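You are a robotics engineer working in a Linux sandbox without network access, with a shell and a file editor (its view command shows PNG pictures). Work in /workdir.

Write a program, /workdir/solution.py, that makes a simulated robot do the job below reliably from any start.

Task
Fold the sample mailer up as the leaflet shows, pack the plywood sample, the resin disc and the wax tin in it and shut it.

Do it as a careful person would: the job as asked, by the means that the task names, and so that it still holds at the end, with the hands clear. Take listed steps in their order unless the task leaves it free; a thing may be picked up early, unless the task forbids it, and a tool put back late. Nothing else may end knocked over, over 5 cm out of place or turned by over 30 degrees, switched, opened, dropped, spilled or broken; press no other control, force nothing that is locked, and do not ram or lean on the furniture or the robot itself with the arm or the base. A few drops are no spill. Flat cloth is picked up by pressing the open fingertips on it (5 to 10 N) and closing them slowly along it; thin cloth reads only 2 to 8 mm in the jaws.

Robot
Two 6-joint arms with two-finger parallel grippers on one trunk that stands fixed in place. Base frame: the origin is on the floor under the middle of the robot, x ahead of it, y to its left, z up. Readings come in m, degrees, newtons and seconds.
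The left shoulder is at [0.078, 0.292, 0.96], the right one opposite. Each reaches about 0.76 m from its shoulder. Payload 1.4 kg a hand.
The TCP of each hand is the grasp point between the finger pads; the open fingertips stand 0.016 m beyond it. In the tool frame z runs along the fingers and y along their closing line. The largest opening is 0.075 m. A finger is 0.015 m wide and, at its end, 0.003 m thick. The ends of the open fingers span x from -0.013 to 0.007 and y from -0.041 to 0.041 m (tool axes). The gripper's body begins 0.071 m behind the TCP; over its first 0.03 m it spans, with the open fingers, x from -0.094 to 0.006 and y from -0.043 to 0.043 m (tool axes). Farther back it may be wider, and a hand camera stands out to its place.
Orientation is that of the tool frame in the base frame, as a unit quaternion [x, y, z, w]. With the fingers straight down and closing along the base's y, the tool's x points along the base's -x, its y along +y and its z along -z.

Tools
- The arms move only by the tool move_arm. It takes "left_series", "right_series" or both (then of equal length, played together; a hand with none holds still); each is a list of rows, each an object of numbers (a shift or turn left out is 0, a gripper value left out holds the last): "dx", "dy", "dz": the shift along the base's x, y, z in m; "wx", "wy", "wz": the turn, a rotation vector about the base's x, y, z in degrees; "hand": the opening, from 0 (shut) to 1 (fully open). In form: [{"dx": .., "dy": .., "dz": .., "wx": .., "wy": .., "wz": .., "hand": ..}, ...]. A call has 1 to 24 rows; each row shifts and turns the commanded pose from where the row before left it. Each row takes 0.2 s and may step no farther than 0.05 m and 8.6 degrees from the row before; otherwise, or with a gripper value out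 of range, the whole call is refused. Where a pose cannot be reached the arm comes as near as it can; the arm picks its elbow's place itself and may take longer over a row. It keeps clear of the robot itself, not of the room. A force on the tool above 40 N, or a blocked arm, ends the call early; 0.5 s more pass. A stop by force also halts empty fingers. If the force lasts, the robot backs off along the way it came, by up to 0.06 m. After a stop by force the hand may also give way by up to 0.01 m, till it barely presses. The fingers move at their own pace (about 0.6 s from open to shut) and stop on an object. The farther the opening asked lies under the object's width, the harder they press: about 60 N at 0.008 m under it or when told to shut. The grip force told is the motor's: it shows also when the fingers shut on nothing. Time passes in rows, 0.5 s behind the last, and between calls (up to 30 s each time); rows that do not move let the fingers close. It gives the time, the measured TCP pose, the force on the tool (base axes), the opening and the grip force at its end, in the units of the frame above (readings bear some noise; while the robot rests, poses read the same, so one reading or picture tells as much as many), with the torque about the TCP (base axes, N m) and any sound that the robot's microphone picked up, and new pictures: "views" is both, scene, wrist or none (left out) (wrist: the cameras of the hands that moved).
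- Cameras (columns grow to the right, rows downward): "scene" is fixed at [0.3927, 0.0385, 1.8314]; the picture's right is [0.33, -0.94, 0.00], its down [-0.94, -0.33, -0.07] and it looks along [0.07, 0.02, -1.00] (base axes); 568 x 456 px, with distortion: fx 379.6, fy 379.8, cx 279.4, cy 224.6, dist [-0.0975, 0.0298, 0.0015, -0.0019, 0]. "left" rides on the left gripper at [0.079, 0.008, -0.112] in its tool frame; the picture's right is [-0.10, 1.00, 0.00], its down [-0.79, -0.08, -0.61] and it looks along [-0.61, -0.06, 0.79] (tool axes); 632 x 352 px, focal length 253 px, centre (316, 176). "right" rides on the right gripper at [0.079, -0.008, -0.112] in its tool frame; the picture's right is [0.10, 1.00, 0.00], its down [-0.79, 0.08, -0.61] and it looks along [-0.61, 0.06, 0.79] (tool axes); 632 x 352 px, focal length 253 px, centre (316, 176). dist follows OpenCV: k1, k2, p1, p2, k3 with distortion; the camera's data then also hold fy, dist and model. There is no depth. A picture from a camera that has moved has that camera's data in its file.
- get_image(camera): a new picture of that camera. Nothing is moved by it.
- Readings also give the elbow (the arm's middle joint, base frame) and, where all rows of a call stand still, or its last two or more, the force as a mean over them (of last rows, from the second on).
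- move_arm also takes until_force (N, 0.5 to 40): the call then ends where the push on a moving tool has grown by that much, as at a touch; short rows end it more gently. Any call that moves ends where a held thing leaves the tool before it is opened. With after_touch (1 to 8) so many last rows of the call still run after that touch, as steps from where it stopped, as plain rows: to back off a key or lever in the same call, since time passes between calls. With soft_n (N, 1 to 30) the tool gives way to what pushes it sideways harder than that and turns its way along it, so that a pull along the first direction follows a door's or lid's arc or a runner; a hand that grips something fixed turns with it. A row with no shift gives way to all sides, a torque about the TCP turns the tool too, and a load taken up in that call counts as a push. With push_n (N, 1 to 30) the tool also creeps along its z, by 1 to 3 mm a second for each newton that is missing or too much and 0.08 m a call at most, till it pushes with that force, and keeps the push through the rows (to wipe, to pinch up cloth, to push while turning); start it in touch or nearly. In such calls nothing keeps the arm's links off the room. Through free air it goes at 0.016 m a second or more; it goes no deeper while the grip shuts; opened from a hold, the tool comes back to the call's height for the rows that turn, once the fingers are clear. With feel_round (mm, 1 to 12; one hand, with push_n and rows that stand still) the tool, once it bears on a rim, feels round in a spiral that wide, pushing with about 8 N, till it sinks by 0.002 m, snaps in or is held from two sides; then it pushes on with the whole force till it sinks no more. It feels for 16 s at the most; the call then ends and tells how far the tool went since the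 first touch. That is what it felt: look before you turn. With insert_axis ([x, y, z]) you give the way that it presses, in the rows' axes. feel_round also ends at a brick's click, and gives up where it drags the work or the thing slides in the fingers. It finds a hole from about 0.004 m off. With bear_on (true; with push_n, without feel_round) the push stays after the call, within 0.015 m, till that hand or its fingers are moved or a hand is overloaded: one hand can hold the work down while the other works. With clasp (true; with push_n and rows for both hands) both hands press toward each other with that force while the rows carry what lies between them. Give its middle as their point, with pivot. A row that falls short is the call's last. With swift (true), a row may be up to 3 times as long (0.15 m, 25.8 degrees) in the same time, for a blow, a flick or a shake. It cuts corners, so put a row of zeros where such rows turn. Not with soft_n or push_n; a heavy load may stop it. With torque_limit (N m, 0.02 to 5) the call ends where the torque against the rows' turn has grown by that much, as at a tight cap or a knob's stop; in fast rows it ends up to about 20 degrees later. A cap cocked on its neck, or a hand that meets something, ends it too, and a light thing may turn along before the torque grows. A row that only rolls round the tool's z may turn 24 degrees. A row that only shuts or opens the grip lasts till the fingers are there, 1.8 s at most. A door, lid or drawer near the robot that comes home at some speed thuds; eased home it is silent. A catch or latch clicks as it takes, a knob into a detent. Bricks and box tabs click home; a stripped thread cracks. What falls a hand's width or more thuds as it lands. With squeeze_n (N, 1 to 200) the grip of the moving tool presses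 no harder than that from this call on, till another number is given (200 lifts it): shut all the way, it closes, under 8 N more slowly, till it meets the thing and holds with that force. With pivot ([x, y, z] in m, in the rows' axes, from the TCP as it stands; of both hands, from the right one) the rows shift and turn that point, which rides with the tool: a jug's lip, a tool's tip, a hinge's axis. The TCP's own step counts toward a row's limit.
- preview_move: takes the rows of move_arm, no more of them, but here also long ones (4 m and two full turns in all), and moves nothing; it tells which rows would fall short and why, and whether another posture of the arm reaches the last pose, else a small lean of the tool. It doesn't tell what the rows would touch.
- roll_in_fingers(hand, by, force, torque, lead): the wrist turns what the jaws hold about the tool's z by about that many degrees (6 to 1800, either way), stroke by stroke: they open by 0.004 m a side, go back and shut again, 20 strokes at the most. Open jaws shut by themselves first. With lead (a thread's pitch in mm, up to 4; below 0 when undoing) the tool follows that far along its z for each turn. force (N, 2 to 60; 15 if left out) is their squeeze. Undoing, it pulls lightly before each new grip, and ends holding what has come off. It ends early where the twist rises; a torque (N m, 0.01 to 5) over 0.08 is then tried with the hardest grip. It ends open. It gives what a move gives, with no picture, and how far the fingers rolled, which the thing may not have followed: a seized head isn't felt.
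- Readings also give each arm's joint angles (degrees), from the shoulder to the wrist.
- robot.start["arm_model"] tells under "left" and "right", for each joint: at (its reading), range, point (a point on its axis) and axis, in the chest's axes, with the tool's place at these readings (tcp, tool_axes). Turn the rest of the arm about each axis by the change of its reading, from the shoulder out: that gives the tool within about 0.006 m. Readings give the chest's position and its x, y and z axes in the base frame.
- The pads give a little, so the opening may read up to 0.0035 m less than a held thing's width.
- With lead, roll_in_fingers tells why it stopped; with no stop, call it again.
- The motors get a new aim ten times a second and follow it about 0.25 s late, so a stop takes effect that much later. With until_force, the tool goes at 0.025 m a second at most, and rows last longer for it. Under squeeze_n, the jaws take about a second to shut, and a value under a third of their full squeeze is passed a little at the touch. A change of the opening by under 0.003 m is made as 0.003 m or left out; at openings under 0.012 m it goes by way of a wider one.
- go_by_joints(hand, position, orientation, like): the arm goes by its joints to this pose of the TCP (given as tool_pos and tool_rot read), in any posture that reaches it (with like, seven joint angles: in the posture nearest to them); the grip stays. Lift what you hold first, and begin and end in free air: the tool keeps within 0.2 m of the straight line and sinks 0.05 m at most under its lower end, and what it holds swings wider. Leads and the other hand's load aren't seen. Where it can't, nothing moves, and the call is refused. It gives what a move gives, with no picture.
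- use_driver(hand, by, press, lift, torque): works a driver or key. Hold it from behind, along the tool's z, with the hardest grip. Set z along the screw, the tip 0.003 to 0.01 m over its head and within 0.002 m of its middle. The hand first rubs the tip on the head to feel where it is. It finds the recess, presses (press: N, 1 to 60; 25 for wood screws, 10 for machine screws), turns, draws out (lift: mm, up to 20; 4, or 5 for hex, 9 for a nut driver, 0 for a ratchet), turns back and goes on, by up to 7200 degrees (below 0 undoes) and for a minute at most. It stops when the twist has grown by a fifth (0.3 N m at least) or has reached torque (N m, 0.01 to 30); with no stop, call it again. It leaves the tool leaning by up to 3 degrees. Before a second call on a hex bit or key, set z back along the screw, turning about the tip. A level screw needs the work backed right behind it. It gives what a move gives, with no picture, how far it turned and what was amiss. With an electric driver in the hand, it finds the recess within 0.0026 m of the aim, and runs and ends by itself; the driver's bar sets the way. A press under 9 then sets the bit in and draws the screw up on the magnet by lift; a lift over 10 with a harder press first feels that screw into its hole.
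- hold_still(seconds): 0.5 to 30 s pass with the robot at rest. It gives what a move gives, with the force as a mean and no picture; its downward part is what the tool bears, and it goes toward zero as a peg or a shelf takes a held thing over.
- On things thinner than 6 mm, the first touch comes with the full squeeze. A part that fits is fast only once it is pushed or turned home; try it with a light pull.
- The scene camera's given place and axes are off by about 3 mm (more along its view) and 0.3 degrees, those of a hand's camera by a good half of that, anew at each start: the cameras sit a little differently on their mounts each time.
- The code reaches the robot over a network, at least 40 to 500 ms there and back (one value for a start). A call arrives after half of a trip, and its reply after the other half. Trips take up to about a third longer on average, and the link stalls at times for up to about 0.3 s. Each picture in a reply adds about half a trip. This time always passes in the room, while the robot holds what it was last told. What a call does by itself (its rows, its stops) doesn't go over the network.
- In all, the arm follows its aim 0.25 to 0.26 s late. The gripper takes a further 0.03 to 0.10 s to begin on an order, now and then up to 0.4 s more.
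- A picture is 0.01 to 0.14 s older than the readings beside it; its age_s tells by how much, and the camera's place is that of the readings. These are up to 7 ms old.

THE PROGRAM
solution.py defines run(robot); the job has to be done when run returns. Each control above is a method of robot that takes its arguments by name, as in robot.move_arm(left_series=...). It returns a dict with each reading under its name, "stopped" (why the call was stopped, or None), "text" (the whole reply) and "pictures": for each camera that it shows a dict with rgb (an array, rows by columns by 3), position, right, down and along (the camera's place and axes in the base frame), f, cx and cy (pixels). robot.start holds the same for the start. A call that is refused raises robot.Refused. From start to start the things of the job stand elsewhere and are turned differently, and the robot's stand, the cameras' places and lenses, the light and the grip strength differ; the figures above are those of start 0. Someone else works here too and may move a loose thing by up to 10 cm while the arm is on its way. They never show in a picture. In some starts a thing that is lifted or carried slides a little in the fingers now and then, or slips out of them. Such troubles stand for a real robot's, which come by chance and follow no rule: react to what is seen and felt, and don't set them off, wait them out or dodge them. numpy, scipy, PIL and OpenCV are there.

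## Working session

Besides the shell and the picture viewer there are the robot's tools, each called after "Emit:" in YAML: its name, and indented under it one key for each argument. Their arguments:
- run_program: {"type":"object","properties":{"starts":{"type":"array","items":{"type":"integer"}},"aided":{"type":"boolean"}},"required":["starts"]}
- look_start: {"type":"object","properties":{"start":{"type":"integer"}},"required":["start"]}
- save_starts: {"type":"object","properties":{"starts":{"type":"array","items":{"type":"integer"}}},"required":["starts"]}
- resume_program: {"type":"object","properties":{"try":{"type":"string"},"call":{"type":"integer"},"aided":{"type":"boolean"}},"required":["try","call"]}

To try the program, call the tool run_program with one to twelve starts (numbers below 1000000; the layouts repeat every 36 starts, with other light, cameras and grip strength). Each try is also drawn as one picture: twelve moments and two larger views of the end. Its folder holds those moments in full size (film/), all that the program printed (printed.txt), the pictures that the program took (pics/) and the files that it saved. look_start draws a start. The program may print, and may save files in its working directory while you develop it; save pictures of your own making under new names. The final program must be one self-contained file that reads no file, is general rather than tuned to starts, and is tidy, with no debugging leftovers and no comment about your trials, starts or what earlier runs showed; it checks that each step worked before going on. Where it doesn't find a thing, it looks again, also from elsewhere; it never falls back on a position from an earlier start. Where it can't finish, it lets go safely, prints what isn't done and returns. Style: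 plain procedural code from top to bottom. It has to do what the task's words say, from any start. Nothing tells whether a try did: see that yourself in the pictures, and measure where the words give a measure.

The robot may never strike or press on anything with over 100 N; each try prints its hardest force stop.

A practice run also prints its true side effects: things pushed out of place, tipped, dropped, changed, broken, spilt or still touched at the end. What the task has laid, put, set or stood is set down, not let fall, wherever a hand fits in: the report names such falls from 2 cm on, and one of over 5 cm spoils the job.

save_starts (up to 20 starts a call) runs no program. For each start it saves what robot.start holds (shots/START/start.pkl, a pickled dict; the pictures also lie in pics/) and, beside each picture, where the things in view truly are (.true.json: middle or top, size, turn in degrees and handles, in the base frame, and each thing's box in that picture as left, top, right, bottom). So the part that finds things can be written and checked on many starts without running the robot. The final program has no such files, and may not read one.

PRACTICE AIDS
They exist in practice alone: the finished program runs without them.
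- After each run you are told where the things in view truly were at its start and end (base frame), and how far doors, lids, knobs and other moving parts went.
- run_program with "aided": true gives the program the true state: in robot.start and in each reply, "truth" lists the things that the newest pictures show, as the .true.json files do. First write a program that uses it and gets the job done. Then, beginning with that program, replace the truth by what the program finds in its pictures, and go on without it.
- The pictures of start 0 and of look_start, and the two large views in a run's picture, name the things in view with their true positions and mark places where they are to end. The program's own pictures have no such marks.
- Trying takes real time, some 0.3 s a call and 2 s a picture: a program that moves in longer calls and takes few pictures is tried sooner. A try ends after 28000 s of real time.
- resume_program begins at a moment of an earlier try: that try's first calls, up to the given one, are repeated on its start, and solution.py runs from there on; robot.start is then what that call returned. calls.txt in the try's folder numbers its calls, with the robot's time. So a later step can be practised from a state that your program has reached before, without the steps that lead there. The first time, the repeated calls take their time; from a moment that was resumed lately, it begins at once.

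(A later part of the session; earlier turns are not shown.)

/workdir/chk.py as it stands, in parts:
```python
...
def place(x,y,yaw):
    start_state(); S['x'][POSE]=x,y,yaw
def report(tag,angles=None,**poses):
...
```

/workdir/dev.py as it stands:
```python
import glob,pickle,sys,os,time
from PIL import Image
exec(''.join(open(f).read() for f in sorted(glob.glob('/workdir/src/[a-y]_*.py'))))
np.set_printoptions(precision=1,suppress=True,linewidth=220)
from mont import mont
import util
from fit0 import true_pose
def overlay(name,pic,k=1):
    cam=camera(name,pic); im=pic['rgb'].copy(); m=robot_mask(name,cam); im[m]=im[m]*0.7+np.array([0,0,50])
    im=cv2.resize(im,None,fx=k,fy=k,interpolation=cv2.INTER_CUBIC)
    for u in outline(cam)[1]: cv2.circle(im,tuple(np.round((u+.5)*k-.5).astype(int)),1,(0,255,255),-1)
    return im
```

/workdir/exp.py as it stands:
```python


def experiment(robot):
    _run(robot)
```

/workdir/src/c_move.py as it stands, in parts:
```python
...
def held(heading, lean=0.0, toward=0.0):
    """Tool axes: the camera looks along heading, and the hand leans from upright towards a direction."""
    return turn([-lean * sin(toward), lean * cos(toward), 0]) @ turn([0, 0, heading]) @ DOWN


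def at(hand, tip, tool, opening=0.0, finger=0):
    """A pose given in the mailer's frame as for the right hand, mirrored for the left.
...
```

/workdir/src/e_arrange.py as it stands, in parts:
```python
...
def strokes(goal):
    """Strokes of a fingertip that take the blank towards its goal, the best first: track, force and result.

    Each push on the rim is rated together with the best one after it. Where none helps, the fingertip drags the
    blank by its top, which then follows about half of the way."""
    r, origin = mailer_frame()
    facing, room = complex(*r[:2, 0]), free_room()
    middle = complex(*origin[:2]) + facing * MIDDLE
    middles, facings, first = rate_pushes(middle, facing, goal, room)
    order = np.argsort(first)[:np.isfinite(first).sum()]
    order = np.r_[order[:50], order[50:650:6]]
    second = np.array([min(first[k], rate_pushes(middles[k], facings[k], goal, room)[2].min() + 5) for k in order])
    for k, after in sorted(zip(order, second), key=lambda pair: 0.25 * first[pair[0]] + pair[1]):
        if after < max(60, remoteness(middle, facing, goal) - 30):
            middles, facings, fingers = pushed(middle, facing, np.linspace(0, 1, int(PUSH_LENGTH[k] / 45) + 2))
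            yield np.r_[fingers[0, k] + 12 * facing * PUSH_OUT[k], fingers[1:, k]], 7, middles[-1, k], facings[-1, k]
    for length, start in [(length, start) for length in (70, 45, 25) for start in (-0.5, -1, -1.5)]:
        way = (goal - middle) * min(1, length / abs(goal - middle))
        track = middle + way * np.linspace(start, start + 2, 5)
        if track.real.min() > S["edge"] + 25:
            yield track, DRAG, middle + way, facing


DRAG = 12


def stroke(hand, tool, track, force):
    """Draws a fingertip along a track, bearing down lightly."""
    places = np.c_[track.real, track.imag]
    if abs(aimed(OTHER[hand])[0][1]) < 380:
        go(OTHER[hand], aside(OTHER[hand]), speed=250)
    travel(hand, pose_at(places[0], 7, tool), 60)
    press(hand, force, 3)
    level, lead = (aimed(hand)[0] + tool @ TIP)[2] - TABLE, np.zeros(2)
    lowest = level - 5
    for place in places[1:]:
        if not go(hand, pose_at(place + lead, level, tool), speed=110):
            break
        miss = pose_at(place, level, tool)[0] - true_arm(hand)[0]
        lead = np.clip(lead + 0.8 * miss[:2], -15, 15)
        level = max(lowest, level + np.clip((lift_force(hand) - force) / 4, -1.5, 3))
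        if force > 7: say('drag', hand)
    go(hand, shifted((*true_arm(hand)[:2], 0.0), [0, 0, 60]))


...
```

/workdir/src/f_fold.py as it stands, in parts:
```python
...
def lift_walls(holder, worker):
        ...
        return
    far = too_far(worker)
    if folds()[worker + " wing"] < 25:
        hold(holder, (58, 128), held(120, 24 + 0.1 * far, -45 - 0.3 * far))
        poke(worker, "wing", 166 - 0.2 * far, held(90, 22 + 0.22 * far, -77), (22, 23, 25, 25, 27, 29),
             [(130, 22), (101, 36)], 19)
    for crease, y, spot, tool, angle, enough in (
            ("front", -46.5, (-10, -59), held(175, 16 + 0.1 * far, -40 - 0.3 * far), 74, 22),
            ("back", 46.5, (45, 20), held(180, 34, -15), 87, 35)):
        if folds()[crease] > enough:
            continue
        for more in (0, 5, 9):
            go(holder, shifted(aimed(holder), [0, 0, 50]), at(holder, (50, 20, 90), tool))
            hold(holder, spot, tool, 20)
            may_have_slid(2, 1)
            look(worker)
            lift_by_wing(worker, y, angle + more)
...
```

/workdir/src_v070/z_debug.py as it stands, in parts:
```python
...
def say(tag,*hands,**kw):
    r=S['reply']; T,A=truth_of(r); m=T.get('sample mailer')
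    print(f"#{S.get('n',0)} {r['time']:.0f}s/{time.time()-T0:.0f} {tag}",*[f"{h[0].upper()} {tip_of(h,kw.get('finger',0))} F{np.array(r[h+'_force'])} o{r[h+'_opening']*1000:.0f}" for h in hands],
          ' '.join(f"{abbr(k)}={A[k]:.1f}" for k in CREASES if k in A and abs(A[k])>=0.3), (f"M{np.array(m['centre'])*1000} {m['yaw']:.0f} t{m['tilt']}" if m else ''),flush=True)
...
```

Emit:
resume_program:
  try: "070_start71"
  call: 202
  aided: true

```text
start 71: the program ran to its end; ended at 319 s after 81 calls; force stops 0; side effects: none; picture: runs/071_start71/film.png
truly, at the start (base frame, m): sample mailer middle [0.571, 0.182, 0.741], turned 110.0 degrees; plywood sample middle [0.702, -0.19, 0.749], turned -7.0 degrees; sample mailer inside top [0.567, 0.181, 0.743], turned 110.0 degrees; resin disc middle [0.579, -0.193, 0.748], turned -15.0 degrees; wax tin middle [0.532, 0.46, 0.749], turned 81.0 degrees; sample mailer right lid wing middle [0.394, 0.234, 0.741], turned to 0.0 degrees (shut 90.0, open 0.0); sample mailer tuck flap middle [0.364, 0.108, 0.741], turned to -0.0 degrees (shut 90.0, open 0.0); sample mailer right back ear middle [0.463, 0.266, 0.741], turned to 0.0 degrees (shut 90.0, open 0.0); sample mailer lid middle [0.43, 0.132, 0.741], turned to -0.0 degrees (shut 90.0, open 0.0); sample mailer back wall middle [0.5, 0.157, 0.741], turned to -0.0 degrees (shut 90.0, open 0.0); sample mailer right outer wall middle [0.528, 0.302, 0.741], turned to -0.0 degrees (shut 90.0, open 0.0); sample mailer right wall top middle [0.517, 0.333, 0.741], turned to -0.0 degrees (shut 90.0, open 0.0); sample mailer right inner wall middle [0.507, 0.363, 0.741], turned to -0.0 degrees (shut 90.0, open 0.0); sample mailer left lid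 wing middle [0.467, 0.031, 0.741], turned to 0.0 degrees (shut 90.0, open 0.0); sample mailer left back ear middle [0.54, 0.049, 0.741], turned to 0.0 degrees (shut 90.0, open 0.0); sample mailer right front ear middle [0.602, 0.316, 0.741], turned to -0.0 degrees (shut 90.0, open 0.0)
truly, at the end (base frame, m): sample mailer middle [0.452, -0.007, 0.742], turned -93.0 degrees; plywood sample middle [0.535, -0.417, 0.749], turned -90.0 degrees; resin disc middle [0.413, -0.419, 0.748], turned -43.0 degrees; wax tin middle [0.532, 0.46, 0.749], turned 81.0 degrees; sample mailer right back ear middle [0.52, -0.126, 0.742], turned to -0.0 degrees (shut 90.0, open 0.0); sample mailer right lid wing middle [0.596, -0.122, 0.742], turned to 0.2 degrees (shut 90.0, open 0.0); sample mailer right outer wall middle [0.446, -0.135, 0.742], turned to 0.0 degrees (shut 90.0, open 0.0); sample mailer right wall top middle [0.445, -0.167, 0.742], turned to 0.0 degrees (shut 90.0, open 0.0); sample mailer right inner wall middle [0.443, -0.198, 0.742], turned to -0.0 degrees (shut 90.0, open 0.0); sample mailer back wall middle [0.528, -0.011, 0.742], turned to -0.1 degrees (shut 90.0, open 0.0); sample mailer lid middle [0.601, -0.014, 0.742], turned to 0.0 degrees (shut 90.0, open 0.0); sample mailer right front ear middle [0.373, -0.119, 0.742], turned to 0.3 degrees (shut 90.0, open 0.0); sample mailer tuck flap middle [0.671, -0.018, 0.742], turned to 0.0 degrees (shut 90.0, open 0.0); sample mailer front wall middle [0.377, -0.004, 0.742], turned to 0.0 degrees (shut 90.0, open 0.0); sample mailer left lid wing middle [0.606, 0.093, 0.742], turned to 0.3 degrees (shut 90.0, open 0.0); sample mailer left back ear middle [0.531, 0.104, 0.742], turned to 0.4 degrees (shut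 90.0, open 0.0)
truly, parts that move: sample mailer right lid wing turns from 90 (shut) to 0 (open) degrees: 0 at the start, -0.1 to 0.2 on the way, 0.2 at the end; sample mailer tuck flap turns from 90 (shut) to 0 (open) degrees: -0 at the start, -0 to -0 on the way, 0 at the end; sample mailer right back ear turns from 90 (shut) to 0 (open) degrees: 0 at the start, 0 to 0.4 on the way, -0 at the end; sample mailer lid turns from 90 (shut) to 0 (open) degrees: -0 at the start, -0.2 to 0.1 on the way, 0 at the end; sample mailer back wall turns from 90 (shut) to 0 (open) degrees: -0 at the start, -0.1 to 0.2 on the way, -0.1 at the end; sample mailer right outer wall turns from 90 (shut) to 0 (open) degrees: -0 at the start, -0.1 to 0.1 on the way, 0 at the end; sample mailer right wall top turns from 90 (shut) to 0 (open) degrees: -0 at the start, -0 to -0 on the way, 0 at the end; sample mailer right inner wall turns from 90 (shut) to 0 (open) degrees: -0 at the start, -0 to -0 on the way, -0 at the end
```

```bash
cd /workdir && cut -c1-220 runs/071_start71/debug.txt
```

```text
#25 253s/269 surveyed  M[ 379. -165.  742.] -96 t0
   est  [ 386.7 -164.8  -95.8] 
   true ply [ 535. -417.  749.] y-90 t0 res [ 413. -419.  748.] y-43 t0 wax [532. 460. 749.] y81 t0 | est ply [ 543. -415.   91.] res [ 420. -415.    0.] wax [537. 458.   0.]
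    tool True [416.4-189.4j 431.4-169.4j 446.4-149.4j 461.4-129.4j 476.4-109.4j]
#31 264s/281 drag R [13.2 35.8  7. ] F[-3.3 -3.7  4.7] o0  M[ 381. -163.  741.] -96 t0
#32 266s/283 drag R [-16.   55.6   6.9] F[-5.7 -4.8  5.6] o0 LBE=0.3 M[ 391. -153.  741.] -96 t0
#33 267s/285 drag R [-40.   69.5   6.8] F[-6.6 -7.1  5.8] o0 LBE=0.3 RBE=0.3 M[ 399. -144.  742.] -97 t0
#34 268s/288 drag R [-62.3  82.9   6.7] F[-7.7 -7.1  8.6] o0 LBE=0.3 RBE=0.4 M[ 410. -132.  742.] -97 t0
   pic 37 right 0.6
#37 269s/292 dragged LBE=0.3 RBE=0.4 M[ 410. -131.  742.] -97 t0
   est  [ 422.3 -129.4  -96.4] 
    tool True [452.-154.4j 467.-134.4j 482.-114.4j 497. -94.4j 512. -74.4j]
#44 277s/301 drag R [19.6 31.8  0.1] F[-7.6 -4.  14. ] o0 LBE=0.3 RBE=0.4 M[ 410. -131.  741.] -97 t0
#45 278s/304 drag R [-6.6 50.   0.7] F[-8.6 -6.4  7.8] o0 LFE=0.3 LBE=0.4 RBE=0.4 M[ 425. -119.  742.] -97 t0
#46 280s/306 drag R [-30.7  69.3   0.7] F[-2.7 -3.  11.7] o0 LFE=0.3 LBE=0.4 RBE=0.4 M[ 439. -107.  742.] -97 t0
#47 281s/308 drag R [-28.2  59.4  -7.9] F[-3.2 -4.8 12.9] o0 LFE=0.4 LBE=0.4 LO=0.8 RBE=0.4 M[ 443. -102.  741.] -97 t0
   pic 50 right 0.0
#50 282s/312 dragged LFE=0.4 LBE=0.4 LW=0.3 RBE=0.4 M[457. -88. 742.] -98 t0
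   est  [468.8 -86.4 -97.3] 
#57 290s/324 right 7 planned 484+8j -101 est [496.8 -26.7 -93.5] LFE=0.4 LBE=0.4 RFE=0.3 RBE=0.4 M[486. -29. 742.] -94 t0
#68 303s/343 left 7 planned 482-30j -85 est [482.8 -31.1 -86.2] LFE=0.4 LBE=0.4 LW=0.3 RBE=0.4 M[472. -34. 742.] -87 t0
#81 319s/361 right 7 planned 458-0j -91 est [462.9  -4.1 -92. ] LBE=0.4 LW=0.3 RFE=0.3 M[452.  -7. 742.] -93 t0
#81 319s/361 placed LBE=0.4 LW=0.3 RFE=0.3 M[452.  -7. 742.] -93 t0
   est  [462.9  -4.1 -92. ] 
   true ply [ 535. -417.  749.] y-90 t0 res [ 413. -419.  748.] y-43 t0 wax [532. 460. 749.] y81 t0 | est ply [ 543. -415.   91.] res [ 420. -415.    0.] wax [537. 458.   0.]
```

```bash
cd /workdir && python3 - <<'E'
p='src/e_arrange.py'; s=open(p).read()
s=s.replace("DRAG = 12\n\n\n","")
s=s.replace("yield track, DRAG, middle + way, facing","yield track, 12, middle + way, facing")
s=s.replace("        if force > 7: say('drag', hand)\n","")
open(p,'w').write(s)
E
./build.sh exp.py; cat chk.py | head -90; grep -h "leant" runs/070_*/debug.txt | cut -c1-250 | head -20
```

```text
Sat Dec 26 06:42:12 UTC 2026
# offline clearance checks
exec(open('/workdir/dev.py').read())
from scipy.spatial import cKDTree, ConvexHull
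def hull_pts(P,step=5):
    out=[]
    for tri in ConvexHull(P,qhull_options='QJ').simplices:
        a,b,c=P[tri]; n=int(max(np.linalg.norm(a-b),np.linalg.norm(a-c),np.linalg.norm(b-c))/step)+1
        for i in range(n+1):
            for j in range(n+1-i): out.append(a+(b-a)*i/n+(c-a)*j/n)
    out=np.array(out); return out[np.unique(np.round(out/3),axis=0,return_index=True)[1]]
_HP={}
def hand_pts(op):
    op=round(op/3)*3
    if op not in _HP:
        H=hand_hulls(op); _HP[op]=(hull_pts(H[0],7),np.vstack([hull_pts(h,4) for h in H[1:]]))
    return _HP[op]
def line(a,b,r,n=10): return np.c_[np.linspace(a,b,n),np.full(n,r)]
def arm_spheres(hand,pose):
    p,t,op=pose; q=inverse(hand,p,t); _,_,J,AX=forward(hand,q); body,fing=hand_pts(op); s=SIDE[hand]
    L=lambda v:p+t@np.array(v,float)
    return {'finger':np.c_[p+fing@t.T,np.zeros(len(fing))],'body':np.c_[p+body@t.T,np.zeros(len(body))],
      'motor':line(L([-44,0,-125]),J[4],38),'cam':line(L([0,0,-130]),L([85,8*s,-120]),16),'yawmotor':line(J[4]+AX[4]*s*35,J[4]+AX[4]*s*64,33,4),'wrist':line(J[4],J[3],42),'fore':line(J[2],J[3],42,20),'upper':line(J[1],J[2],45,20)}
def gap(A,B):
    if A[0,3]==0 and B[0,3]==0: return cKDTree(A[:,:3]).query(B[:,:3])[0].min()
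    return cKDTree(A[:,:3]).query(B[:,:3])[0].min()-A[0,3]-B[0,3]
def hands_gap(pl,pr):
    A,B=arm_spheres('left',pl),arm_spheres('right',pr)
    return min((gap(a,b),ka,kb) for ka,a in A.items() for kb,b in B.items())
def chest_gap(hand,pose):
    A=arm_spheres(hand,pose); best=[]
    for k,a in A.items():
        if k in('upper',): continue
        d=np.maximum(0,np.maximum(np.array([-130,-400,850])-a[:,:3],a[:,:3]-[168,400,920])); best.append(((np.linalg.norm(d,axis=1)-a[:,3]).min(),k))
    return min(best)
def table_gap(hand,pose):
    return min(((a[:,2]-a[:,3]).min()-TABLE,k) for k,a in arm_spheres(hand,pose).items() if k!='finger')
def panel_gaps(hand,pose,angles,limit=10):
    r,o=mailer_frame(); F=panel_frames(angles); out={}
    A=arm_spheres(hand,pose)
    for n,(a,b) in F.items():
        poly=PANELS[n][3][:,:2]; e=np.roll(poly,-1,0)-poly; nn=np.c_[e[:,1],-e[:,0]]/np.linalg.norm(e,axis=1)[:,None]
        if n=='front': poly=poly[[0,-3,-2,-1]]; e=np.roll(poly,-1,0)-poly; nn=np.c_[e[:,1],-e[:,0]]/np.linalg.norm(e,axis=1)[:,None]
        for k,P in A.items():
            l=((P[:,:3]-o)@r-b)@a
            d2=((l[:,None,:2]-poly)*nn).sum(2).max(1); dz=abs(l[:,2]-CARD/2)-CARD/2
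            d=np.where((d2<0)&(dz<0),np.maximum(d2,dz),np.hypot(np.maximum(d2,0),np.maximum(dz,0)))-P[:,3]
            if d.min()<limit: out[n+'/'+k]=round(float(d.min()))
    return out
def place(x,y,yaw):
    start_state(); S['x'][POSE]=x,y,yaw
def report(tag,angles=None,**poses):
    txt=tag+': '
    for h,p in poses.items():
        q=inverse(h,p[0],p[1]); m=np.minimum(q-RANGE[:,0],RANGE[:,1]-q); c=chest_gap(h,p); t=table_gap(h,p)
        txt+=f"{h[0].upper()} m{m.min():.0f}(j{m.argmin()+1})"+(f" chest{c[0]:.0f}{c[1]}" if c[0]<60 else '')+(f" table{t[0]:.0f}{t[1]}" if t[0]<30 else '')+' '
        if angles is not None: txt+=str(panel_gaps(h,p,angles))+' '
    if len(poses)==2:
        g=hands_gap(poses['left'],poses['right']); txt+=f"hands {g[0]:.0f} {g[1]}-{g[2]}"
    print(txt)

def tipm(hand,pose,finger=0):
    r,o=mailer_frame(); s=-SIDE[hand]
    return r.T@(pose[0]+pose[1]@(TIP+[0,s*finger*pose[2]/2,0])-o)*[s,1,1]
def mir(A): return {k.replace('right','LL').replace('left','right').replace('LL','left'):v for k,v in A.items()}
   !! 166 ['the right forearm leant on something, up to 4 N']
   !! 167 ['the right forearm leant on something, up to 4 N']
   !! 209 ['the right forearm leant on something, up to 6 N']
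   !! 210 ['the right forearm leant on something, up to 5 N']
   !! 211 ['the right forearm leant on something, up to 4 N']
   !! 244 ['the right forearm leant on something, up to 5 N']
```

```bash
cd /workdir && (python3 mock.py 397 0 -90 & python3 mock.py 455 0 -90 -e358; wait) 2>&1 | cut -c1-230
```

```text
stage 1
   lift_walls>poke:1349 {'hands finger-body': 26}
   lift_walls>lift_by_wing:1392 {'hands finger-yawmotor': 26}
stage 2
stage 3
stage 4
stage 5
stage 6
   pack>pick:1031 {'r chest body': 28, 'l chest cam': 25}
   pack>pick:1044 {'r chest body': 29}
   pack>pick:1045 {'r chest wrist': 28}
   pack>pick:1046 {'r chest wrist': 28}
   pack>pick:1048 {'r chest body': 30}
   put_in>carry:1069 {'r chest body': 30, 'r chest cam': 25}
stage 7
stage 8
stage 9
mock ok, sim time 609
stage 1
   lift_walls>poke:1349 {'hands finger-body': 27}
stage 2
stage 3
stage 4
stage 5
stage 6
   pack>pick:1031 {'r chest body': 28}
   pack>pick:1044 {'r chest body': 29}
   pack>pick:1045 {'r chest wrist': 28}
   pack>pick:1046 {'r chest wrist': 28}
   pack>pick:1048 {'r chest body': 30}
   put_in>carry:1069 {'r chest body': 30, 'r chest cam': 26}
stage 7
stage 8
stage 9
mock ok, sim time 627
```

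```bash
cd /workdir && grep -l "leant" runs/0[67]*/debug.txt; cat > k9.py <<'E'
exec(open('chk.py').read())
def say(*a,**k): pass
for X in (385,397,415,455):
  place(X,0,-90)
  for spot,tool,nm in (((45,20),held(180,34,-15),'now'),((45,20),held(180,36,-30),'a'),((45,20),held(180,38,-40),'b'),((45,16),held(170,36,-35),'c'),((45,20),held(160,36,-40),'d')):
    p=at('right',(*spot,0),tool)
    for back in (87,96):
        report(f'{X} {nm} {back}',dict(front=28,back=back,lid=3),right=p)
E
sed -i 's/def panel_gaps(hand,pose,angles,limit=10)/def panel_gaps(hand,pose,angles,limit=14)/' chk.py; python3 k9.py
```

```text
runs/065_start11/debug.txt
runs/065_start16/debug.txt
runs/065_start27/debug.txt
runs/065_start9/debug.txt
runs/067_start15/debug.txt
runs/067_start21/debug.txt
runs/067_start27/debug.txt
runs/067_start30/debug.txt
runs/069_start38/debug.txt
runs/069_start46/debug.txt
runs/070_start26/debug.txt
runs/070_start28/debug.txt
runs/070_start53/debug.txt
385 now 87: R m58(j3) {'bottom/finger': -1, 'lid/body': -1, 'lid/motor': 12, 'flap/body': 4, 'flap/motor': 13, 'flap/yawmotor': -24, 'right wing/body': -1, 'right wing/motor': 12} 
385 now 96: R m58(j3) {'bottom/finger': -1, 'back/finger': 7, 'back/body': 13, 'lid/finger': 2, 'lid/body': -1, 'lid/motor': -10, 'lid/yawmotor': 9, 'lid/wrist': 0, 'flap/body': 0, 'flap/motor': -10, 'flap/yawmotor': -24, 'flap/wrist': -5, 'right back ear/finger': 8, 'right wing/finger': 5, 'right wing/body': -1, 'right wing/motor': -10, 'right wing/cam': 13, 'right wing/wrist': 9} 
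385 a 87: R m50(j3) {'bottom/finger': -1, 'lid/body': 11, 'flap/yawmotor': 8, 'right wing/body': 10} 
385 a 96: R m50(j3) {'bottom/finger': -1, 'lid/body': -1, 'lid/motor': 13, 'flap/body': 1, 'flap/motor': 13, 'flap/yawmotor': -21, 'right wing/body': -1, 'right wing/motor': 14} 
385 b 87: R m46(j3) {'bottom/finger': -1} 
385 b 96: R m46(j3) {'bottom/finger': -1, 'lid/body': 8, 'flap/yawmotor': 0, 'right wing/body': 7} 
385 c 87: R m49(j3) {'bottom/finger': -1, 'lid/body': 12} 
385 c 96: R m49(j3) {'bottom/finger': -1, 'lid/finger': 14, 'lid/body': -1, 'flap/body': -1, 'flap/yawmotor': -15, 'right wing/body': 5} 
385 d 87: R m50(j3) {'bottom/finger': -1, 'lid/body': -1, 'flap/body': 7, 'flap/yawmotor': 11} 
385 d 96: R m50(j3) {'bottom/finger': -1, 'lid/finger': 2, 'lid/body': -1, 'lid/motor': 10, 'flap/body': -1, 'flap/motor': 11, 'flap/yawmotor': -17, 'right wing/body': 3, 'right wing/motor': 13} 
397 now 87: R m61(j3) {'bottom/finger': -1, 'lid/body': -1, 'lid/motor': 12, 'flap/body': 4, 'flap/motor': 13, 'flap/yawmotor': -24, 'right wing/body': -1, 'right wing/motor': 12} 
397 now 96: R m61(j3) {'bottom/finger': -1, 'back/finger': 7, 'back/body': 13, 'lid/finger': 2, 'lid/body': -1, 'lid/motor': -10, 'lid/yawmotor': 9, 'lid/wrist': 0, 'flap/body': 0, 'flap/motor': -10, 'flap/yawmotor': -24, 'flap/wrist': -5, 'right back ear/finger': 8, 'right wing/finger': 5, 'right wing/body': -1, 'right wing/motor': -10, 'right wing/cam': 13, 'right wing/wrist': 9} 
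397 a 87: R m53(j3) {'bottom/finger': -1, 'lid/body': 11, 'flap/yawmotor': 8, 'right wing/body': 10} 
397 a 96: R m53(j3) {'bottom/finger': -1, 'lid/body': -1, 'lid/motor': 13, 'flap/body': 1, 'flap/motor': 13, 'flap/yawmotor': -21, 'right wing/body': -1, 'right wing/motor': 14} 
397 b 87: R m48(j3) {'bottom/finger': -1} 
397 b 96: R m48(j3) {'bottom/finger': -1, 'lid/body': 8, 'flap/yawmotor': -1, 'right wing/body': 7} 
397 c 87: R m52(j3) {'bottom/finger': -1, 'lid/body': 12, 'flap/yawmotor': 14} 
397 c 96: R m52(j3) {'bottom/finger': -1, 'lid/finger': 14, 'lid/body': -1, 'flap/body': -1, 'flap/yawmotor': -16, 'right wing/body': 5} 
397 d 87: R m53(j3) {'bottom/finger': -1, 'lid/body': -1, 'flap/body': 7, 'flap/yawmotor': 11} 
397 d 96: R m53(j3) {'bottom/finger': -1, 'lid/finger': 2, 'lid/body': -1, 'lid/motor': 10, 'flap/body': -1, 'flap/motor': 11, 'flap/yawmotor': -18, 'right wing/body': 3, 'right wing/motor': 13} 
415 now 87: R m63(j6) {'bottom/finger': -1, 'lid/body': -1, 'lid/motor': 12, 'flap/body': 4, 'flap/motor': 13, 'flap/yawmotor': -25, 'right wing/body': -1, 'right wing/motor': 12} 
415 now 96: R m63(j6) {'bottom/finger': -1, 'back/finger': 7, 'back/body': 13, 'lid/finger': 2, 'lid/body': -1, 'lid/motor': -10, 'lid/yawmotor': 9, 'lid/wrist': 0, 'flap/body': 0, 'flap/motor': -10, 'flap/yawmotor': -23, 'flap/wrist': -5, 'right back ear/finger': 8, 'right wing/finger': 5, 'right wing/body': -1, 'right wing/motor': -10, 'right wing/cam': 13, 'right wing/wrist': 9} 
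415 a 87: R m57(j3) {'bottom/finger': -1, 'lid/body': 11, 'flap/yawmotor': 7, 'right wing/body': 10} 
415 a 96: R m57(j3) {'bottom/finger': -1, 'lid/body': -1, 'lid/motor': 13, 'flap/body': 1, 'flap/motor': 13, 'flap/yawmotor': -22, 'right wing/body': -1, 'right wing/motor': 14} 
415 b 87: R m52(j3) {'bottom/finger': -1} 
415 b 96: R m52(j3) {'bottom/finger': -1, 'lid/body': 8, 'flap/yawmotor': -2, 'right wing/body': 7} 
415 c 87: R m56(j3) {'bottom/finger': -1, 'lid/body': 12, 'flap/yawmotor': 13} 
415 c 96: R m56(j3) {'bottom/finger': -1, 'lid/finger': 14, 'lid/body': -1, 'flap/body': -1, 'flap/yawmotor': -17, 'right wing/body': 5} 
415 d 87: R m57(j3) {'bottom/finger': -1, 'lid/body': -1, 'flap/body': 7, 'flap/yawmotor': 10} 
415 d 96: R m57(j3) {'bottom/finger': -1, 'lid/finger': 2, 'lid/body': -1, 'lid/motor': 10, 'flap/body': -1, 'flap/motor': 11, 'flap/yawmotor': -19, 'right wing/body': 3, 'right wing/motor': 13} 
455 now 87: R m60(j6) {'bottom/finger': -1, 'lid/body': -1, 'lid/motor': 12, 'flap/body': 4, 'flap/motor': 13, 'flap/yawmotor': -25, 'right wing/body': -1, 'right wing/motor': 12} 
455 now 96: R m60(j6) {'bottom/finger': -1, 'back/finger': 7, 'back/body': 13, 'lid/finger': 2, 'lid/body': -1, 'lid/motor': -10, 'lid/yawmotor': 8, 'lid/wrist': 0, 'flap/body': 0, 'flap/motor': -10, 'flap/yawmotor': -22, 'flap/wrist': -5, 'right back ear/finger': 8, 'right wing/finger': 5, 'right wing/body': -1, 'right wing/motor': -10, 'right wing/cam': 13, 'right wing/yawmotor': 14, 'right wing/wrist': 9} 
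455 a 87: R m62(j6) {'bottom/finger': -1, 'lid/body': 11, 'flap/yawmotor': 5, 'right wing/body': 10} 
455 a 96: R m62(j6) {'bottom/finger': -1, 'lid/body': -1, 'lid/motor': 13, 'flap/body': 1, 'flap/motor': 13, 'flap/yawmotor': -23, 'right wing/body': -1, 'right wing/motor': 14} 
455 b 87: R m62(j3) {'bottom/finger': -1} 
455 b 96: R m62(j3) {'bottom/finger': -1, 'lid/body': 8, 'flap/yawmotor': -3, 'right wing/body': 7} 
455 c 87: R m66(j3) {'bottom/finger': -1, 'lid/body': 12, 'flap/yawmotor': 11} 
455 c 96: R m66(j3) {'bottom/finger': -1, 'lid/finger': 14, 'lid/body': -1, 'flap/body': -1, 'flap/yawmotor': -18, 'right wing/body': 5} 
455 d 87: R m67(j3) {'bottom/finger': -1, 'lid/body': -1, 'flap/body': 7, 'flap/yawmotor': 8} 
455 d 96: R m67(j3) {'bottom/finger': -1, 'lid/finger': 2, 'lid/body': -1, 'lid/motor': 10, 'flap/body': -1, 'flap/motor': 11, 'flap/yawmotor': -20, 'right wing/body': 3, 'right wing/motor': 13} 
```

```bash
cd /workdir && sed -i 's/("back", 46.5, (45, 20), held(180, 34, -15), 87, 35)/("back", 46.5, (45, 20), held(180, 37, -38), 87, 35)/' src/f_fold.py && ./build.sh exp.py && python3 mock.py 385 30 -82 -s1 | cut -c1-200; python3 mock.py 385 -30 -98 -s1 | cut -c1-200; cp -r src src_v072
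```

```text
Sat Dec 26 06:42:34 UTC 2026
stage 1
   lift_walls>poke:1349 {'hands finger-body': 26}
   lift_walls>lift_by_wing:1392 {'hands finger-yawmotor': 23}
mock ok, sim time 72
stage 1
   lift_walls>poke:1349 {'hands finger-body': 27}
mock ok, sim time 72
```

Emit:
run_program:
  starts: [33,34,107,89,57,48,54,56,52,47,45,36]
  aided: true

```text
start 33: the program ran to its end; ended at 418 s after 337 calls; force stops 11, the hardest at 40 N; side effects: none; picture: runs/072_start33/film.png
truly, at the start (base frame, m): sample mailer middle [0.399, 0.128, 0.741], turned -70.0 degrees; plywood sample middle [0.455, -0.244, 0.749], turned 120.0 degrees; sample mailer inside top [0.402, 0.129, 0.743], turned -70.0 degrees; resin disc middle [0.412, -0.139, 0.748], turned -38.0 degrees; wax tin middle [0.368, 0.415, 0.749], turned -22.0 degrees; sample mailer left front ear middle [0.29, 0.211, 0.741], turned to -0.0 degrees (shut 90.0, open 0.0); sample mailer left outer wall middle [0.356, 0.248, 0.741], turned to -0.0 degrees (shut 90.0, open 0.0); sample mailer left wall top middle [0.345, 0.278, 0.741], turned to -0.0 degrees (shut 90.0, open 0.0); sample mailer left inner wall middle [0.334, 0.308, 0.741], turned to -0.0 degrees (shut 90.0, open 0.0); sample mailer left back ear middle [0.43, 0.261, 0.741], turned to 0.0 degrees (shut 90.0, open 0.0); sample mailer front wall middle [0.328, 0.103, 0.741], turned to 0.0 degrees (shut 90.0, open 0.0); sample mailer right front ear middle [0.368, -0.005, 0.741], turned to -0.0 degrees (shut 90.0, open 0.0); sample mailer back wall middle [0.47, 0.153, 0.741], turned to -0.0 degrees (shut 90.0, open 0.0); sample mailer right inner wall middle [0.463, -0.052, 0.741], turned to -0.0 degrees (shut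 90.0, open 0.0); sample mailer left lid wing middle [0.503, 0.28, 0.741], turned to 0.0 degrees (shut 90.0, open 0.0); sample mailer right wall top middle [0.452, -0.023, 0.741], turned to -0.0 degrees (shut 90.0, open 0.0)
truly, at the end (base frame, m): sample mailer middle [0.433, 0.034, 0.742], turned -100.0 degrees; plywood sample middle [0.435, -0.411, 0.749], turned 91.0 degrees; sample mailer inside top [0.437, 0.034, 0.743], turned -100.0 degrees; resin disc middle [0.32, -0.411, 0.748], turned -84.0 degrees; wax tin middle [0.368, 0.415, 0.749], turned -22.0 degrees; sample mailer left front ear middle [0.383, 0.16, 0.755], turned to 0.0 degrees (shut 90.0, open 0.0); sample mailer left inner wall middle [0.466, 0.223, 0.742], turned to 0.0 degrees (shut 90.0, open 0.0); sample mailer left wall top middle [0.46, 0.192, 0.742], turned to 0.0 degrees (shut 90.0, open 0.0); sample mailer right inner wall middle [0.401, -0.154, 0.742], turned to 0.1 degrees (shut 90.0, open 0.0); sample mailer left outer wall middle [0.455, 0.16, 0.742], turned to 0.0 degrees (shut 90.0, open 0.0); sample mailer right wall top middle [0.406, -0.123, 0.742], turned to -0.1 degrees (shut 90.0, open 0.0); sample mailer right front ear middle [0.345, -0.067, 0.755], turned to 0.0 degrees (shut 90.0, open 0.0); sample mailer right outer wall middle [0.412, -0.091, 0.742], turned to 0.1 degrees (shut 90.0, open 0.0); sample mailer front wall middle [0.363, 0.047, 0.756], turned to 30.0 degrees (shut 90.0, open 0.0); sample mailer left back ear middle [0.526, 0.135, 0.742], turned to 0.3 degrees (shut 90.0, open 0.0); sample mailer right back ear middle [0.487, -0.091, 0.742], turned to 0.3 degrees (shut 90.0, open 0.0)
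truly, parts that move: sample mailer left front ear turns from 90 (shut) to 0 (open) degrees: -0 at the start, -0 to 0.1 on the way, 0 at the end; sample mailer left outer wall turns from 90 (shut) to 0 (open) degrees: -0 at the start, -0 to 3.2 on the way, 0 at the end; sample mailer left wall top turns from 90 (shut) to 0 (open) degrees: -0 at the start, -0 to 0.1 on the way, 0 at the end; sample mailer left inner wall turns from 90 (shut) to 0 (open) degrees: -0 at the start, -0 to 0.1 on the way, 0 at the end; sample mailer left back ear turns from 90 (shut) to 0 (open) degrees: 0 at the start, -0.1 to 0.3 on the way, 0.3 at the end; sample mailer front wall turns from 90 (shut) to 0 (open) degrees: 0 at the start, 0 to 70.2 on the way, 30 at the end; sample mailer right front ear turns from 90 (shut) to 0 (open) degrees: -0 at the start, -0 to -0 on the way, 0 at the end; sample mailer back wall turns from 90 (shut) to 0 (open) degrees: -0 at the start, -0.2 to 8.4 on the way, 0 at the end
Stopped because the back wall does not lift. Not done: creasing the front and back walls; standing them up; folding in the left ears; folding in the right ears; locking the side walls; packing the samples; folding the wings and the flap; shutting the lid.

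start 34: the program ran to its end; ended at 906 s after 799 calls; force stops 0; side effects: none; picture: runs/072_start34/film.png
truly, at the start (base frame, m): sample mailer middle [0.335, 0.129, 0.741], turned -105.0 degrees; plywood sample middle [0.35, -0.168, 0.749], turned -2.0 degrees; sample mailer inside top [0.338, 0.128, 0.743], turned -105.0 degrees; resin disc middle [0.458, -0.176, 0.748], turned -123.0 degrees; wax tin middle [0.41, 0.427, 0.749], turned 16.0 degrees; sample mailer right inner wall middle [0.285, -0.055, 0.741], turned to -0.0 degrees (shut 90.0, open 0.0); sample mailer right wall top middle [0.293, -0.025, 0.741], turned to -0.0 degrees (shut 90.0, open 0.0); sample mailer right outer wall middle [0.301, 0.006, 0.741], turned to -0.0 degrees (shut 90.0, open 0.0); sample mailer right front ear middle [0.233, 0.038, 0.741], turned to -0.0 degrees (shut 90.0, open 0.0); sample mailer left front ear middle [0.293, 0.26, 0.741], turned to -0.0 degrees (shut 90.0, open 0.0); sample mailer right back ear middle [0.376, -0.001, 0.741], turned to 0.0 degrees (shut 90.0, open 0.0); sample mailer left outer wall middle [0.368, 0.252, 0.741], turned to -0.0 degrees (shut 90.0, open 0.0); sample mailer left wall top middle [0.376, 0.284, 0.741], turned to -0.0 degrees (shut 90.0, open 0.0); sample mailer left inner wall middle [0.385, 0.314, 0.741], turned to -0.0 degrees (shut 90.0, open 0.0); sample mailer front wall middle [0.262, 0.149, 0.741], turned to 0.0 degrees (shut 90.0, open 0.0); sample mailer left back ear middle [0.436, 0.221, 0.741], turned to 0.0 degrees (shut 90.0, open 0.0)
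truly, at the end (base frame, m): sample mailer left wall top middle [0.412, 0.095, 0.799], turned to 94.8 degrees (shut 90.0, open 0.0); sample mailer right wall top middle [0.416, -0.095, 0.799], turned to 94.7 degrees (shut 90.0, open 0.0); sample mailer left outer wall middle [0.412, 0.098, 0.771], turned to 89.5 degrees (shut 90.0, open 0.0); sample mailer left inner wall middle [0.412, 0.091, 0.771], turned to 84.5 degrees (shut 90.0, open 0.0); sample mailer right outer wall middle [0.416, -0.099, 0.771], turned to 89.5 degrees (shut 90.0, open 0.0); sample mailer left lid wing middle [0.414, 0.086, 0.777], turned to 91.7 degrees (shut 90.0, open 0.0); sample mailer right inner wall middle [0.416, -0.092, 0.771], turned to 84.6 degrees (shut 90.0, open 0.0); sample mailer lid middle [0.414, 0.0, 0.797], turned to 91.4 degrees (shut 90.0, open 0.0); sample mailer front wall middle [0.367, -0.001, 0.77], turned to 89.1 degrees (shut 90.0, open 0.0)
truly, parts that move: sample mailer right inner wall turns from 90 (shut) to 0 (open) degrees: -0 at the start, -4.5 to 111.8 on the way, 84.6 at the end; sample mailer right wall top turns from 90 (shut) to 0 (open) degrees: -0 at the start, -0.1 to 157.4 on the way, 94.7 at the end; sample mailer right outer wall turns from 90 (shut) to 0 (open) degrees: -0 at the start, -0.2 to 90.4 on the way, 89.5 at the end; sample mailer right front ear turns from 90 (shut) to 0 (open) degrees: -0 at the start, -17.4 to 167.1 on the way, 89.4 at the end; sample mailer left front ear turns from 90 (shut) to 0 (open) degrees: -0 at the start, -17.4 to 153.4 on the way, 89.4 at the end; sample mailer right back ear turns from 90 (shut) to 0 (open) degrees: 0 at the start, -5.2 to 150.8 on the way, 89.4 at the end; sample mailer left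 outer wall turns from 90 (shut) to 0 (open) degrees: -0 at the start, -0.1 to 90.3 on the way, 89.5 at the end; sample mailer left wall top turns from 90 (shut) to 0 (open) degrees: -0 at the start, -0.1 to 152.7 on the way, 94.8 at the end
The mailer is folded, packed and shut.

start 107: the program ran to its end; ended at 1110 s after 1065 calls; force stops 0; side effects: none; picture: runs/072_start107/film.png
truly, at the start (base frame, m): sample mailer middle [0.571, 0.183, 0.741], turned 110.0 degrees; plywood sample middle [0.702, -0.19, 0.749], turned -7.0 degrees; sample mailer inside top [0.567, 0.181, 0.743], turned 110.0 degrees; resin disc middle [0.579, -0.193, 0.748], turned -15.0 degrees; wax tin middle [0.532, 0.46, 0.749], turned 81.0 degrees; sample mailer right lid wing middle [0.394, 0.234, 0.741], turned to 0.0 degrees (shut 90.0, open 0.0); sample mailer tuck flap middle [0.364, 0.109, 0.741], turned to -0.0 degrees (shut 90.0, open 0.0); sample mailer right back ear middle [0.463, 0.266, 0.741], turned to 0.0 degrees (shut 90.0, open 0.0); sample mailer lid middle [0.43, 0.132, 0.741], turned to -0.0 degrees (shut 90.0, open 0.0); sample mailer back wall middle [0.5, 0.157, 0.741], turned to -0.0 degrees (shut 90.0, open 0.0); sample mailer right outer wall middle [0.528, 0.303, 0.741], turned to -0.0 degrees (shut 90.0, open 0.0); sample mailer right wall top middle [0.517, 0.333, 0.741], turned to -0.0 degrees (shut 90.0, open 0.0); sample mailer right inner wall middle [0.507, 0.363, 0.741], turned to -0.0 degrees (shut 90.0, open 0.0); sample mailer left lid wing middle [0.467, 0.031, 0.741], turned to 0.0 degrees (shut 90.0, open 0.0); sample mailer left back ear middle [0.54, 0.049, 0.741], turned to 0.0 degrees (shut 90.0, open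 0.0); sample mailer right front ear middle [0.602, 0.316, 0.741], turned to -0.0 degrees (shut 90.0, open 0.0)
truly, at the end (base frame, m): sample mailer left wall top middle [0.407, 0.09, 0.799], turned to 94.4 degrees (shut 90.0, open 0.0); sample mailer right wall top middle [0.407, -0.1, 0.799], turned to 94.8 degrees (shut 90.0, open 0.0); sample mailer left outer wall middle [0.407, 0.093, 0.771], turned to 89.5 degrees (shut 90.0, open 0.0); sample mailer left inner wall middle [0.407, 0.086, 0.771], turned to 84.9 degrees (shut 90.0, open 0.0); sample mailer right outer wall middle [0.407, -0.104, 0.771], turned to 89.5 degrees (shut 90.0, open 0.0); sample mailer left lid wing middle [0.409, 0.081, 0.777], turned to 93.2 degrees (shut 90.0, open 0.0); sample mailer right inner wall middle [0.407, -0.097, 0.771], turned to 84.5 degrees (shut 90.0, open 0.0); sample mailer lid middle [0.407, -0.005, 0.797], turned to 91.4 degrees (shut 90.0, open 0.0); sample mailer front wall middle [0.36, -0.005, 0.77], turned to 89.1 degrees (shut 90.0, open 0.0)
truly, parts that move: sample mailer right lid wing turns from 90 (shut) to 0 (open) degrees: 0 at the start, -1.5 to 163 on the way, 93.4 at the end; sample mailer tuck flap turns from 90 (shut) to 0 (open) degrees: -0 at the start, -1.3 to 135.3 on the way, 88.2 at the end; sample mailer right back ear turns from 90 (shut) to 0 (open) degrees: 0 at the start, -5.1 to 150.7 on the way, 89.4 at the end; sample mailer lid turns from 90 (shut) to 0 (open) degrees: -0 at the start, -14.3 to 91.5 on the way, 91.4 at the end; sample mailer back wall turns from 90 (shut) to 0 (open) degrees: -0 at the start, -0.3 to 92.2 on the way, 91.3 at the end; sample mailer right outer wall turns from 90 (shut) to 0 (open) degrees: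 -0 at the start, -0.2 to 90.4 on the way, 89.5 at the end; sample mailer right wall top turns from 90 (shut) to 0 (open) degrees: -0 at the start, -0.1 to 99.9 on the way, 94.8 at the end; sample mailer right inner wall turns from 90 (shut) to 0 (open) degrees: -0 at the start, -1.1 to 108.3 on the way, 84.5 at the end
The mailer is folded, packed and shut.

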